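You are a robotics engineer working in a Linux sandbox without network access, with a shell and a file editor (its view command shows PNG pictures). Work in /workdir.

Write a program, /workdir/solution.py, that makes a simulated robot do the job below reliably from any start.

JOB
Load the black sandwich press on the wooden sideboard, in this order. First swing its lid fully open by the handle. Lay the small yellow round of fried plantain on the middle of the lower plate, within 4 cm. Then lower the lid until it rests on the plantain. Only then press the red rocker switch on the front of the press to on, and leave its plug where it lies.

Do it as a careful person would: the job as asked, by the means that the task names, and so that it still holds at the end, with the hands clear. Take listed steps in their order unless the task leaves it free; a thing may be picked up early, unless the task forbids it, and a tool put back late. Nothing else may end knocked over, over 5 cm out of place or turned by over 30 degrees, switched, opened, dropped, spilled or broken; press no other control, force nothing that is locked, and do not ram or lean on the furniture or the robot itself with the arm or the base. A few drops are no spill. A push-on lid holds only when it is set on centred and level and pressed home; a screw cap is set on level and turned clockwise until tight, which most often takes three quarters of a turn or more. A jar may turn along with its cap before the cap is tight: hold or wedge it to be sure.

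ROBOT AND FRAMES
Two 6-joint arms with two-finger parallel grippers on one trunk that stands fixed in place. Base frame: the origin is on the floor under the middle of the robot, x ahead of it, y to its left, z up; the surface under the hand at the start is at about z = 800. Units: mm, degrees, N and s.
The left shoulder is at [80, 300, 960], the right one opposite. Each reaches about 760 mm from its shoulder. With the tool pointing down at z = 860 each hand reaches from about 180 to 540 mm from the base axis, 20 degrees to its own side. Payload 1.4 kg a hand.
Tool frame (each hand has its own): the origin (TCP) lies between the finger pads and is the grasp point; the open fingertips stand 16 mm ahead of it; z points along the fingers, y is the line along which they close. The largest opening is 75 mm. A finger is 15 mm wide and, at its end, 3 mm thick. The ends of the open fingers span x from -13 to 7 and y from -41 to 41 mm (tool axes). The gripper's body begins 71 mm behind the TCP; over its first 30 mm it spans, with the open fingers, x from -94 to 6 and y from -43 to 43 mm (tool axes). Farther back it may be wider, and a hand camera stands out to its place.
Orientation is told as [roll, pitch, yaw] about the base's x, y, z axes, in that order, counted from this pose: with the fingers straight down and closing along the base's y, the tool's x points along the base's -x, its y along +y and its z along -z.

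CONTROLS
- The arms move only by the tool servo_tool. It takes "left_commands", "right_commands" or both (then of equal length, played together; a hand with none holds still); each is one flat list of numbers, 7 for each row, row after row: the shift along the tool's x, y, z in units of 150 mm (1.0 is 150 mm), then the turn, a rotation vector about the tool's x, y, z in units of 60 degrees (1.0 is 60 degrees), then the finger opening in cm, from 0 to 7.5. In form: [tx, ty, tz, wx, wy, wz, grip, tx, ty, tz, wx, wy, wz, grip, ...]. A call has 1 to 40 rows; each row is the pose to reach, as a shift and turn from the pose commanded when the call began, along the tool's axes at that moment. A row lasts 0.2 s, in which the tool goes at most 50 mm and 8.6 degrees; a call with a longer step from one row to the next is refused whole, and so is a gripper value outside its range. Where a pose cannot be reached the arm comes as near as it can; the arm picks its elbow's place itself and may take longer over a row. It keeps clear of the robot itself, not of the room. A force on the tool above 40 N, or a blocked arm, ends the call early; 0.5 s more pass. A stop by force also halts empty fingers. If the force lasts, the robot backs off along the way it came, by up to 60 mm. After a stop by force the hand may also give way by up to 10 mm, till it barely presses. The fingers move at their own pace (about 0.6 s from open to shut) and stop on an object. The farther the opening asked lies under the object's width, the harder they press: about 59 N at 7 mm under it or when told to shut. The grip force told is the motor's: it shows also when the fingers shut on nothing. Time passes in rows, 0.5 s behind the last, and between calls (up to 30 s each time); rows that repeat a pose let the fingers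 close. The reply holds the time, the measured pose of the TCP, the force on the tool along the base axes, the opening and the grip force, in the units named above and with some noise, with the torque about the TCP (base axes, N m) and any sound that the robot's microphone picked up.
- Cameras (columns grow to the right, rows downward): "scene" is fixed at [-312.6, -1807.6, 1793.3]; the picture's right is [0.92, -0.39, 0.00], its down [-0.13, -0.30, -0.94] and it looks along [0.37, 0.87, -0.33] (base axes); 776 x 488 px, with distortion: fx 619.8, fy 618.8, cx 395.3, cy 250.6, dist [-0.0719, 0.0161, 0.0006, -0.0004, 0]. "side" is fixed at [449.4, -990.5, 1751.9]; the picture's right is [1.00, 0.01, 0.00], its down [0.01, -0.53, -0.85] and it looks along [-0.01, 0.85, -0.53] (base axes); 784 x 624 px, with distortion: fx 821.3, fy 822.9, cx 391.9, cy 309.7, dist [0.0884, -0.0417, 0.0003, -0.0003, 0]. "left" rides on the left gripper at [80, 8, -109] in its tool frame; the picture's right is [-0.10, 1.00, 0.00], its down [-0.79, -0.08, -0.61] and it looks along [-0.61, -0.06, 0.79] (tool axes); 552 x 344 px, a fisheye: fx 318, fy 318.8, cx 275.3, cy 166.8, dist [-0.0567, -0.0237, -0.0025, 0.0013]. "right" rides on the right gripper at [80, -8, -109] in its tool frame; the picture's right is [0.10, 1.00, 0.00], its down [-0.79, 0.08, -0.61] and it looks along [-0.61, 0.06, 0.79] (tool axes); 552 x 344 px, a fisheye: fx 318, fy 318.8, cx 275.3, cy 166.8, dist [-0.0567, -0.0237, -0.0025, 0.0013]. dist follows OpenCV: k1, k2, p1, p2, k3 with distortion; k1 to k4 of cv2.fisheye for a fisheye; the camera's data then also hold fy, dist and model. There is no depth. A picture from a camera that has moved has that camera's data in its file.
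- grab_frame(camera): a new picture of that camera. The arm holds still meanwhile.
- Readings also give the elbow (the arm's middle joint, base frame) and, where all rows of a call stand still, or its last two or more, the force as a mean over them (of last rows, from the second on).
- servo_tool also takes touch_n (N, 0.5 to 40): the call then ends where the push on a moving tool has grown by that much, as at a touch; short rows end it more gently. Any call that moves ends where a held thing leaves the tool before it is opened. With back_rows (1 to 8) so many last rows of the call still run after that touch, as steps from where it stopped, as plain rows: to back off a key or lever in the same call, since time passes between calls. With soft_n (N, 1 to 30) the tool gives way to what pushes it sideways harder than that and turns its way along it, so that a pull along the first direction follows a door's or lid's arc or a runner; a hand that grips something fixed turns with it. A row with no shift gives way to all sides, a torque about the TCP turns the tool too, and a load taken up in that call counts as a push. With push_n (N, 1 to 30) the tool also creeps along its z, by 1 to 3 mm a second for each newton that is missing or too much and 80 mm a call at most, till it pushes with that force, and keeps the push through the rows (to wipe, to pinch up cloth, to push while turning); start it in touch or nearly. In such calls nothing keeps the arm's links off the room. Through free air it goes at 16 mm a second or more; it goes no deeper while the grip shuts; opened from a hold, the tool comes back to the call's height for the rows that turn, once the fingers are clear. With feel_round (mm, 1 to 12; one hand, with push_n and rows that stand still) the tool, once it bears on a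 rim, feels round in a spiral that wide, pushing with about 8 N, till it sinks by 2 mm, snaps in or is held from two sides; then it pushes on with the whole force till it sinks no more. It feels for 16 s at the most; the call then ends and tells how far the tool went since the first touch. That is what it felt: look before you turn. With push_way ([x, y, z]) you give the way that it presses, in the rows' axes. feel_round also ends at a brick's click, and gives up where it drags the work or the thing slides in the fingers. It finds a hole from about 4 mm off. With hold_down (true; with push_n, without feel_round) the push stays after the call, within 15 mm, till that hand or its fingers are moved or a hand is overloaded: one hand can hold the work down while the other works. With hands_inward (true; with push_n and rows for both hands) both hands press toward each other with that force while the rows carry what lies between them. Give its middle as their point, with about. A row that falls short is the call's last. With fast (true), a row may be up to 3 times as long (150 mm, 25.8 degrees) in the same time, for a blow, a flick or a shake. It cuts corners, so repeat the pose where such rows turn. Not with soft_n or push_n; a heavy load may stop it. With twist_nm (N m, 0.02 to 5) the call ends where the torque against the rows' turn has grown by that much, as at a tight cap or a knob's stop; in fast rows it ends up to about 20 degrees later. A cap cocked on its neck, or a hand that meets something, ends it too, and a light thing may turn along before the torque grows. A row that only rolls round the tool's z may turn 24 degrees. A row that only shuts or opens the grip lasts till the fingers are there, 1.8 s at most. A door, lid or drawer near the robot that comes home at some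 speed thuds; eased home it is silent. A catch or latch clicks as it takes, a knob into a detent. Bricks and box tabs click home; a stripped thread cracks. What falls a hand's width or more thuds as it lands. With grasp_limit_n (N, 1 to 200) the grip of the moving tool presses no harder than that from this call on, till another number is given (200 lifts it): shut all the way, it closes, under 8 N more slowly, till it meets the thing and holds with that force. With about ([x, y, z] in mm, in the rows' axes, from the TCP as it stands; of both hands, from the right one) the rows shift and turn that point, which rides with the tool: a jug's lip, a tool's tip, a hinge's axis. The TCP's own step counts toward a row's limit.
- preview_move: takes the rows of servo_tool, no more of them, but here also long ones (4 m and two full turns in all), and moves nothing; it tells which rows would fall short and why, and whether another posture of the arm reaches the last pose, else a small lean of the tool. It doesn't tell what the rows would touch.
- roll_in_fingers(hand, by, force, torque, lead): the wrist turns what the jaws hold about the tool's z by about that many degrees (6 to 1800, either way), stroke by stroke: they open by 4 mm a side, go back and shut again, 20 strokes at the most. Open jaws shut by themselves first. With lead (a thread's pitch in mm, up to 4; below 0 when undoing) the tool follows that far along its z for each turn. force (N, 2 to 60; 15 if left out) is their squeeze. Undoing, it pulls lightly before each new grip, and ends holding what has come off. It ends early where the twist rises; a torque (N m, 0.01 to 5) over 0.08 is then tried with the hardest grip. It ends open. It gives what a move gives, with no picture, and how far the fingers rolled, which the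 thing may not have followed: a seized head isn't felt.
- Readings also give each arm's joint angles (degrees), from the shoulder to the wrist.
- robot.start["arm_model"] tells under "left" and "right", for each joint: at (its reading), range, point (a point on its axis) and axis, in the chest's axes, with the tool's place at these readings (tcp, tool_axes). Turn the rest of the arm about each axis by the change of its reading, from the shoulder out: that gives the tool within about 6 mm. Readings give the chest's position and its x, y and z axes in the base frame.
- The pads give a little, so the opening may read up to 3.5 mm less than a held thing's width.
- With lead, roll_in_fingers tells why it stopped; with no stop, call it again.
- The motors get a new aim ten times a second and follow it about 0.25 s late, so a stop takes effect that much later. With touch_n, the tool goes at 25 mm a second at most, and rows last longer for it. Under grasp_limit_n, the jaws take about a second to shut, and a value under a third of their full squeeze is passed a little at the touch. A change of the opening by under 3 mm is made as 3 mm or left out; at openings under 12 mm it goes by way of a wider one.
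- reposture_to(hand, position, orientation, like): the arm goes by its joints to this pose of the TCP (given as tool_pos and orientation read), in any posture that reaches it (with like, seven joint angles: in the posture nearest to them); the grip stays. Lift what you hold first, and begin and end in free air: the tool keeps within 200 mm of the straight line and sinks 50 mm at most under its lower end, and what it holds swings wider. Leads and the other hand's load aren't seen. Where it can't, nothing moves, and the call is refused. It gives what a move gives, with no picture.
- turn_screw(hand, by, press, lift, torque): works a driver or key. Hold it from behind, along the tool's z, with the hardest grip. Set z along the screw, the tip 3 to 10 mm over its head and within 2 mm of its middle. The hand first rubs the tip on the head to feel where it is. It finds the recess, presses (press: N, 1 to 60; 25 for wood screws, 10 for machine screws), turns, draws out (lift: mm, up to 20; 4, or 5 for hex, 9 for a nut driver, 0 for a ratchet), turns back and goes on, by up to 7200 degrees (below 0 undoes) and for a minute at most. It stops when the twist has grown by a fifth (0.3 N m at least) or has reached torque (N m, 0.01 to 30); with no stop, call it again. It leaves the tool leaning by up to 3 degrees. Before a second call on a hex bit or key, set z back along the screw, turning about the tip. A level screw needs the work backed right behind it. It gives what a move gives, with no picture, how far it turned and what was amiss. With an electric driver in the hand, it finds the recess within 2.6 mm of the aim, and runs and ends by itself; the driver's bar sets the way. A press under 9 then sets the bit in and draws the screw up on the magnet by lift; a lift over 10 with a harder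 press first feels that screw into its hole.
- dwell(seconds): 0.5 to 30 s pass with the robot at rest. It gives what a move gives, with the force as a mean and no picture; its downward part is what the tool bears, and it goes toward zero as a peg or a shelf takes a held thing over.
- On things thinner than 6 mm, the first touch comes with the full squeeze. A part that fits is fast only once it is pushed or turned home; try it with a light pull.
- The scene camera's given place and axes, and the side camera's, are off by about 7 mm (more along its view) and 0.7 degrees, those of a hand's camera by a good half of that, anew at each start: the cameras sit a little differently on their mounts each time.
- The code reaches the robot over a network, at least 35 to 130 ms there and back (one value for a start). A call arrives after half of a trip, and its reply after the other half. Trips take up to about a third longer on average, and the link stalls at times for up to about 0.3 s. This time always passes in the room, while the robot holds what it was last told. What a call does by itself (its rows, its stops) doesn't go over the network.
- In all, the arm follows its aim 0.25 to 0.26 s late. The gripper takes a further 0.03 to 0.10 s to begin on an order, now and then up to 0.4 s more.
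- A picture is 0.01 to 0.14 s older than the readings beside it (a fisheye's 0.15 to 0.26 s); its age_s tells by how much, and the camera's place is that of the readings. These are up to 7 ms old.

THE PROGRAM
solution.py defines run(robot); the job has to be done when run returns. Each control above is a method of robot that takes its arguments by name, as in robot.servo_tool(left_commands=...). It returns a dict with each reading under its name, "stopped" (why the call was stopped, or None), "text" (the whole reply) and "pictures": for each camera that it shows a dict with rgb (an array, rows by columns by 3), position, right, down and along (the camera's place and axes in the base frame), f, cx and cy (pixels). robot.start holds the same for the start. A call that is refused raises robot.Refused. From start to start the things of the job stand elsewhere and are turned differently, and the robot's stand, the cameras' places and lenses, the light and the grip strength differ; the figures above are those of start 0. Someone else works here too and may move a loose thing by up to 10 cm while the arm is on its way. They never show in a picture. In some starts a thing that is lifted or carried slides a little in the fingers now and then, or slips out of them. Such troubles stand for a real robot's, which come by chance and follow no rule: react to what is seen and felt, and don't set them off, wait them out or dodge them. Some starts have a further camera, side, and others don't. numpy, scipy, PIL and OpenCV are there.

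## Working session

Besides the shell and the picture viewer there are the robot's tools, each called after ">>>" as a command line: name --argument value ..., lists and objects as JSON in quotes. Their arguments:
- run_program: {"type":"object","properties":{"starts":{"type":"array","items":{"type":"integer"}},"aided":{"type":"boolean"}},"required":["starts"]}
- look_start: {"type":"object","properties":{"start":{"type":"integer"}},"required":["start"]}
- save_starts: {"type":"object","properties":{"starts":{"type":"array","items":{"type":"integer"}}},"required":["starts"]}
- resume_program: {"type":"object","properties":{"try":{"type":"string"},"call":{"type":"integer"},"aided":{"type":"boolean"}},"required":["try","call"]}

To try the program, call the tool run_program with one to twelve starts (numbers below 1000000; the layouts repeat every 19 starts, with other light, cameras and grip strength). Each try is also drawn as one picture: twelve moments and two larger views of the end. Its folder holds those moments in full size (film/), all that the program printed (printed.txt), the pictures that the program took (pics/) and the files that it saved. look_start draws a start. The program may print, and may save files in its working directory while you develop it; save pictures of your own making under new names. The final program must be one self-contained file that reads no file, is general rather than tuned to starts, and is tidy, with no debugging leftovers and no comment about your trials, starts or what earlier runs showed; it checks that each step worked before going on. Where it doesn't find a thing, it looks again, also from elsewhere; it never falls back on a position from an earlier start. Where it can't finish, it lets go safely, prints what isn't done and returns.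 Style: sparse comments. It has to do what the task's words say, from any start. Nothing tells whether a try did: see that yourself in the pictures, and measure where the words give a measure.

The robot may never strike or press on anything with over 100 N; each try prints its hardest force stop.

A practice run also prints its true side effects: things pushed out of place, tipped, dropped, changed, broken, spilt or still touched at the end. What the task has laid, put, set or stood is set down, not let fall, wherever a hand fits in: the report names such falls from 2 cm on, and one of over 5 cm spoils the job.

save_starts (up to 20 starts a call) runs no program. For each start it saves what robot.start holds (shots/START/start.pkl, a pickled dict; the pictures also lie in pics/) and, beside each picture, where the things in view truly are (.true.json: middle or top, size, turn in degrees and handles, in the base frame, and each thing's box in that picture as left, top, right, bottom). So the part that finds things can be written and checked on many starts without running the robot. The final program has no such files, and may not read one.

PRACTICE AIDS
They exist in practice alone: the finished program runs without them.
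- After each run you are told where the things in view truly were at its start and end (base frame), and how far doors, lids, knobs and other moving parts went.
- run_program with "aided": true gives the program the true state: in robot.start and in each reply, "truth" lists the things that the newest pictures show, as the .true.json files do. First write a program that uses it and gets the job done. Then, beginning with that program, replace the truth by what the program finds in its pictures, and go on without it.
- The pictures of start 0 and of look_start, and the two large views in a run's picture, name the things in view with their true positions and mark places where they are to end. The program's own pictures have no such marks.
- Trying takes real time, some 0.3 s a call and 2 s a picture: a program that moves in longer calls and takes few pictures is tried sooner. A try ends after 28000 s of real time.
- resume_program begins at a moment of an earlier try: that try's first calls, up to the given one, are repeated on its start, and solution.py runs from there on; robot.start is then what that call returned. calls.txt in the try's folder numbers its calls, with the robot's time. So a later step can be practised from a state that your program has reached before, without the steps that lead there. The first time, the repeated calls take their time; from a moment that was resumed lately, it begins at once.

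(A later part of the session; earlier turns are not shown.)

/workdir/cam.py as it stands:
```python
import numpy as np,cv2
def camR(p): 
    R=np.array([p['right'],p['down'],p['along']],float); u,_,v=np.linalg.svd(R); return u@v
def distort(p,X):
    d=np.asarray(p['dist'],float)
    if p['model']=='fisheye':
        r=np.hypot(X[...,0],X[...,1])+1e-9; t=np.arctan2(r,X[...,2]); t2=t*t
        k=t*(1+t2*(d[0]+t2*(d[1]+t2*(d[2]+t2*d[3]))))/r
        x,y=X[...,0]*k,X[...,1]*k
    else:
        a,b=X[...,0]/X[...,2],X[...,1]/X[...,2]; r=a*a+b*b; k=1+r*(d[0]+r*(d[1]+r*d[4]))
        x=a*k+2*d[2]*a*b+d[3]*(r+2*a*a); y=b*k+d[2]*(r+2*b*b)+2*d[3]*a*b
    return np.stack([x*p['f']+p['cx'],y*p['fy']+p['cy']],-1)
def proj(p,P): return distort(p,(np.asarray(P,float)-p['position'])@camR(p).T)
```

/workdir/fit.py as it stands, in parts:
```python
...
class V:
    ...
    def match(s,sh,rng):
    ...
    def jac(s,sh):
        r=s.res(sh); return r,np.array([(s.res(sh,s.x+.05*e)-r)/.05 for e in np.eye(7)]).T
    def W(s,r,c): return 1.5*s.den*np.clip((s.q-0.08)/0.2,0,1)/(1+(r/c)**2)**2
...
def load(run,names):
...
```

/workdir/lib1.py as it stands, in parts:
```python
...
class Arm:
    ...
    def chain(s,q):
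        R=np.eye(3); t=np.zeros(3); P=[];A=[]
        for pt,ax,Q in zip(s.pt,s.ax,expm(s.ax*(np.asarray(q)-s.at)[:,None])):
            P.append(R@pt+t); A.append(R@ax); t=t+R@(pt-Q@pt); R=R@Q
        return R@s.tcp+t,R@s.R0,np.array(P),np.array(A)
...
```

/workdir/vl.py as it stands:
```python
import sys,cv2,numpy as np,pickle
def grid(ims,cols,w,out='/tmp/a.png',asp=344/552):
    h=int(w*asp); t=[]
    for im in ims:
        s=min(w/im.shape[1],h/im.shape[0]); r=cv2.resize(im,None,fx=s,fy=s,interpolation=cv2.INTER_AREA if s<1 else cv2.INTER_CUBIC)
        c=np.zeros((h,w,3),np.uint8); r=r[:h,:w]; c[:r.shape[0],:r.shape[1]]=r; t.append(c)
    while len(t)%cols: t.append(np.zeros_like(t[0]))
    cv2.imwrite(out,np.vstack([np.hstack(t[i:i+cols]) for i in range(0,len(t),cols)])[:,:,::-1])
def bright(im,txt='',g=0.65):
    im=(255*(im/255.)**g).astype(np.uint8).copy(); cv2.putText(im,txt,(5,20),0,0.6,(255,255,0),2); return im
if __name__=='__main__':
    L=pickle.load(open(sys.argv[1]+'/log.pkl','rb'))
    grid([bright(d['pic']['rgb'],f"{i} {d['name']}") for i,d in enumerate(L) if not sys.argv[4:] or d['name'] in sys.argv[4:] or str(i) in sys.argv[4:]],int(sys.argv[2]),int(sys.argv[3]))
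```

View /tmp/a.png

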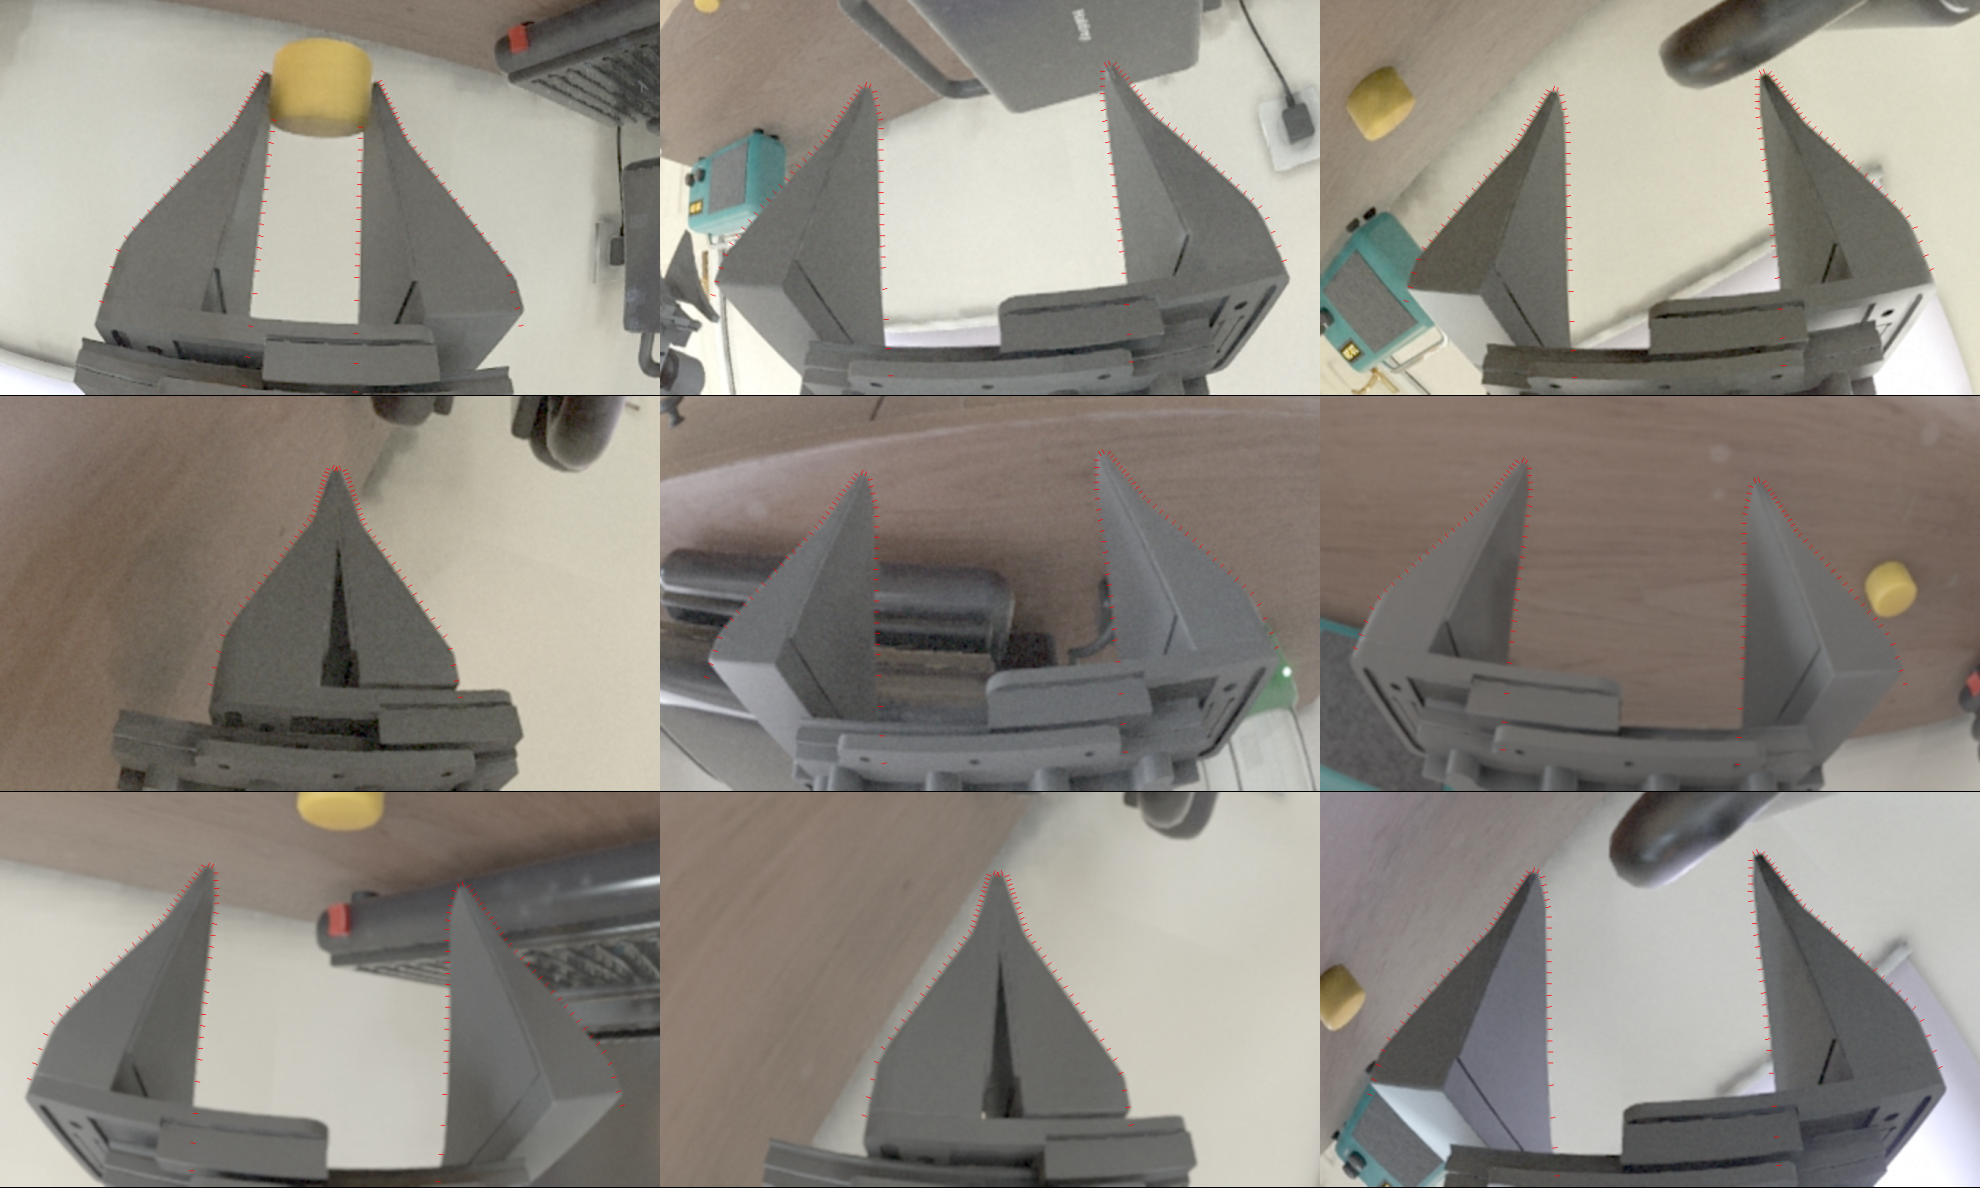

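```bash
cd /workdir && cat > t7.py <<'E'
from fit import *
import lib1,types,json
Vs=pickle.load(open('/tmp/Vs.pkl','rb')); FV,N,MX=pickle.load(open('finger.pkl','rb')); sh=json.load(open('shape.json'))
st=pickle.load(open('shots/0/start.pkl','rb')); ARM={h:lib1.Arm(types.SimpleNamespace(start=st),h) for h in('left','right')}
D={}
for v in Vs:
    if v.good<.7: continue
    A=ARM[v.d['cam']]; q=v.d['q'][A.idx]; p,R,P,X=A.chain(q); P=(P-v.o)@v.Rp; X=X@v.Rp; R=v.Rp.T@R
    G=np.zeros((7,6)); G[:3]=np.radians(np.cross(X,v.pivot-P)).T; G[3:6]=X.T
    mx=MX[v.d['start'],v.d['cam']]; Gm=np.zeros((7,6)); Gm[:3,:3]=R; Gm[3:6,3:]=R; Gm[:3,3:]=np.radians(np.cross(R.T,v.pivot-v.E0)).T
    r,J=v.jac(sh); w=v.W(r,2)/4; H=(J.T*w)@J; b=(J.T*w)@(J@v.x-r); H[6,6]+=10
    # gravity torque
    tau=np.array([sum(m*np.cross(c-P[j],[0,0,-9.81])@X[j]/1000 for m,c,k in[(1.3,(P[1]+P[2])/2,1),(1.0,(P[2]+P[3])/2,2),(.4,P[4],3),(.35,P[5],4),(.6,v.pivot+R@[10,0,50],5)] if k>=j) for j in range(6)])
    D.setdefault((v.d['start'],v.d['cam']),[]).append((v,G,Gm,mx,H,b,tau,R))
def solve(sd,slop,show=False,sag=np.zeros(6)):
    ll=0
    for key,L in D.items():
        n=len(L); Pr=np.diag(1/np.r_[sd,[.5,.5,.5,.3,.3,.3],np.tile(np.r_[slop,.3],n)]**2); A=Pr.copy(); B=np.zeros(len(A)); c=0; Ms=[]
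        for i,(v,G,Gm,mx,H,b,tau,R) in enumerate(L):
            M=np.zeros((7,len(A))); M[:,:6]=G; M[:,6:12]=Gm; M[:,12+7*i:18+7*i]=G; M[6,18+7*i]=1; x0=Gm@mx+G@(sag*tau)
            A+=M.T@H@M; B+=M.T@(b-H@x0); c+=x0@H@x0-2*b@x0; Ms.append(M)
        z=np.linalg.solve(A,B); ll+=c-B@z+np.linalg.slogdet(A)[1]-np.linalg.slogdet(Pr)[1]
        if show:
            print(key,z[:6],z[6:12],' max tcp slop',np.array([np.linalg.norm((G@z[12+7*i:18+7*i])[:3]+np.radians(np.cross((G@z[12+7*i:18+7*i])[3:6],R@[44,0,140]))) for i,(v,G,Gm,mx,H,b,tau,R) in enumerate(L)]))
            if key[0] in('7',):
                for i,l in enumerate(L): print('    ',l[0].d['name'],z[12+7*i:18+7*i],l[6])
    return ll
from scipy.optimize import minimize
f=lambda x:solve(np.exp(x[:6]),np.exp(x[6:12]),sag=np.r_[0,x[12:17]])
r=minimize(f,np.r_[np.log([.7,.7,.7,2,2,2,.2,.2,.2,.7,.7,.7]),np.zeros(5)],method='L-BFGS-B',options=dict(maxiter=40)); np.set_printoptions(precision=2)
print(np.exp(r.x[:12]),r.x[12:],r.fun,f(np.r_[r.x[:12],np.zeros(5)])); np.set_printoptions(precision=1); solve(np.exp(r.x[:6]),np.exp(r.x[6:12]),True,np.r_[0,r.x[12:17]])
E
export OMP_NUM_THREADS=1; time python3 t7.py
```

```text
[0.86 1.71 2.01 2.44 1.57 2.45 0.15 0.32 0.   0.28 0.27 0.33] [ 0.06  0.04  1.05  0.27 17.04] -219162.42420217255 -219096.30457070254
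('15', 'left') [-0.1  2.1 -2.2  3.2  1.9 -4. ] [-0.2 -0.1 -0.  -0.1  0.2  0.1]  max tcp slop [1.2 1.6 0.5]
('15', 'right') [-0.1 -1.3  0.7 -1.   0.2 -0.6] [ 0.8 -0.1 -0.7  0.1 -0.4 -0. ]  max tcp slop [1.5 3.2 1.9 2.6 3.4 1.4 0.8]
('18', 'right') [-1.3 -0.4 -0.2  0.7 -1.7 -0.5] [ 0.2  0.   0.  -0.1 -0.1 -0. ]  max tcp slop [0.8 0.5 0.6 1.1 1.7 1.  0.7 1.8 2.  1.3]
('18', 'left') [ 1.1 -3.5  3.1 -3.6 -0.3  4.4] [ 0.8  0.2 -0.5  0.1 -0.1 -0.2]  max tcp slop [5.1 3.6 8.1 2.6]
('7', 'right') [-0.1  1.5 -4.1  4.5  1.6 -1.6] [-0.2 -0.   1.   0.   0.1 -0. ]  max tcp slop [1.9 1.4 0.6 3.2 2.1 2.3 0.4 4.5 2.1 2.5]
     r1 [0.1 0.3 0.  0.2 0.1 0. ] [ 0.   6.   5.   0.5  0.3 -0. ]
     r2 [ 0.1  0.2  0.   0.2 -0.1 -0.3] [ 0.   6.   5.   0.5  0.3 -0. ]
     p1 [-0.1 -0.   0.   0.  -0.  -0.2] [0.  9.1 5.  0.5 0.  0. ]
     q1 [-0.3  0.1  0.   0.1  0.1 -0.1] [ 0.   9.   5.6  1.   0.  -0. ]
     q2 [-0.  -0.  -0.  -0.5  0.1 -0.4] [ 0.  12.5  5.8  1.3  0.  -0. ]
     q4 [ 0.   0.3 -0.  -0.2 -0.2 -0.2] [ 0.   9.7  5.4  0.9  0.  -0. ]
     q5 [-0.   0.  -0.  -0.1 -0.1  0.3] [0.  9.7 5.1 0.5 0.3 0. ]
     s0 [ 0.2 -0.3 -0.  -0.  -0.3  0.1] [ 0.  12.   5.3  1.1  0.3 -0.1]
     s1 [-0.1 -0.2 -0.   0.1 -0.   0.3] [ 0.  12.3  5.2  1.1  0.3 -0.1]
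     s2 [ 0.  -0.3 -0.   0.2  0.5  0.3] [ 0.  12.7  5.3  1.2  0.3 -0.1]
('7', 'left') [-0.1  0.4 -1.3  1.4  1.  -1.3] [ 0.1  0.1  0.1 -0.1  0.  -0. ]  max tcp slop [1.9 0.7 2.5 0.9]
     l1 [-0.1  0.2  0.   0.4  0.1  0.1] [ 0.   3.7  5.1  0.8 -0.   0. ]
     l2 [ 0.  -0.1 -0.   0.  -0.  -0.3] [ 0.   9.2  5.   0.6 -0.1 -0. ]
     l3 [-0.  -0.2 -0.  -0.5 -0.2  0.4] [ 0.  10.1  5.   1.  -0.3  0. ]
     l6 [ 0.   0.   0.   0.1  0.2 -0.2] [ 0.   4.4  4.8  0.4 -0.   0. ]
('16', 'left') [ 1.5 -1.4  0.1 -0.9  1.5 -4.2] [ 0.1 -0.   0.   0.   0.1  0.1]  max tcp slop [1.4 0.8 1.2 0.3]
('16', 'right') [ 1.2 -1.8  1.8 -2.4  3.1 -0.7] [ 0.4 -0.1 -1.   0.2 -0.4  0. ]  max tcp slop [1.5 2.9 4.  4.3 2.  0.9 3.4 1.6]
('4', 'right') [-0.2 -0.9  0.5 -0.9  0.5 -0.4] [ 0.6  0.1 -0.5 -0.1 -0.4 -0.1]  max tcp slop [1.2 0.8 0.6 1.4 1.8 1.8 2.3 1.7 0.9 0.3]
('4', 'left') [-0.8  1.1 -1.4  2.   1.2  0.2] [-0.1 -0.  -0.  -0.1  0.1  0. ]  max tcp slop [0.7 0.6 0.6]
real	0m3.213s
user	0m2.779s
sys	0m0.168s
```

```bash
cd /workdir && cat > t8.py <<'E'
from lib1 import *
import re,types,glob
st=pickle.load(open('shots/0/start.pkl','rb')); ARM={h[0]:Arm(types.SimpleNamespace(start=st),h) for h in('left','right')}
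np.set_printoptions(precision=2)
for s in(15,18,7,16,4):
    last={}; rec={'l':[],'r':[]}
    for l in open(f'runs/009_start{s}/printed.txt'):
        m=re.match(r'(\S*) ([lr]) t (\S+) p \[(.*?)\] dp \[(.*?)\] dR \[(.*?)\] F \[(.*?)\] op.*q \[(.*?)\]',l)
        if not m: continue
        tag,h=m[1],m[2]; p,dp,dR,F,q=[np.array(m[i].split(),float) for i in range(4,9)]
        A=ARM[h]; pp,R,P,X=A.chain(q); J=np.vstack([np.radians(np.cross(X,pp-P)).T,X.T]); dq=np.linalg.solve(J,np.r_[dp,dR])
        if h in last and tag in('v1','v2','pre0','pre1','over','pre','lift','look','above','off','away','sw0','sw1','sw2','up'): rec[h].append((q-last[h],dq))
        last[h]=q
    for h in 'r':
        mv=np.array([r[0] for r in rec[h]]); dq=np.array([r[1] for r in rec[h]])
        print(s,h,'up',np.array([np.median(dq[mv[:,j]>2,j]) for j in range(6)]),'down',np.array([np.median(dq[mv[:,j]<-2,j]) for j in range(6)]),'sd',np.array([np.std(dq[mv[:,j]>2,j]) for j in range(6)]))
E
python3 t8.py; grep -h -i -E "short|reach|NOTE" runs/003*/printed.txt | head -5; cat > t9.py <<'E'
from fit import *
from vl import *
ims=[]
for s in(15,18,7,16,4):
    D={d['name']:d for d in pickle.load(open(f'runs/009_start{s}/log.pkl','rb')) if d['cam']=='right'}
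    for n in('r1','p1','p2','p4','q3','q4','c','s2'):
        im=D[n]['pic']['rgb'].astype(np.float32); im=cv2.GaussianBlur(im,(0,0),.7); ref=np.median(im[305:335,220:330].reshape(-1,3),0)+1; im=im/ref*ref.mean()
        r,g,b=im.transpose(2,0,1); y=(g-b)/(g+b+20); rd=(r-g)/(r+g+20)
        f=(rd if n=='s2' else y); k=np.unravel_index(np.argmax(cv2.blur(f,(13,13))),f.shape); k=np.clip(k,60,np.array(f.shape)-60)
        c=np.s_[k[0]-60:k[0]+60,k[1]-60:k[1]+60]
        ims.append(np.hstack([bright(D[n]['pic']['rgb'][c]),cv2.applyColorMap(np.clip(f[c]*400,0,255).astype(np.uint8),cv2.COLORMAP_JET)[...,::-1]]))
grid(ims,8,250,asp=.5)
E
python3 t9.py
```

```text
15 r up [-0.25 -0.6  -0.02 -0.45 -0.44 -0.27] down [0.09 0.68 0.04 0.84 0.37 0.31] sd [0.08 0.78 0.52 0.47 0.02 0.14]
18 r up [-0.25 -0.4  -0.4  -0.45 -0.07 -0.48] down [0.32 0.68 0.68 0.59 0.45 0.51] sd [0.07 0.23 0.08 0.15 0.19 0.2 ]
7 r up [-0.12 -0.9  -0.26 -0.32 -0.31 -0.16] down [0.22 0.78 0.54 0.22 0.55 0.38] sd [0.07 0.25 0.32 0.26 0.07 0.14]
16 r up [-0.17 -0.84 -0.43 -0.2  -0.56 -0.42] down [0.24 0.71 0.58 0.24 0.6  0.57] sd [0.17 0.24 0.35 0.26 0.11 0.24]
4 r up [-0.29 -0.88 -0.12 -0.39 -0.4  -0.25] down [0.17 0.57 0.57 0.23 0.36 0.35] sd [0.09 0.19 0.1  0.24 0.08 0.08]
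every row is in reach
```

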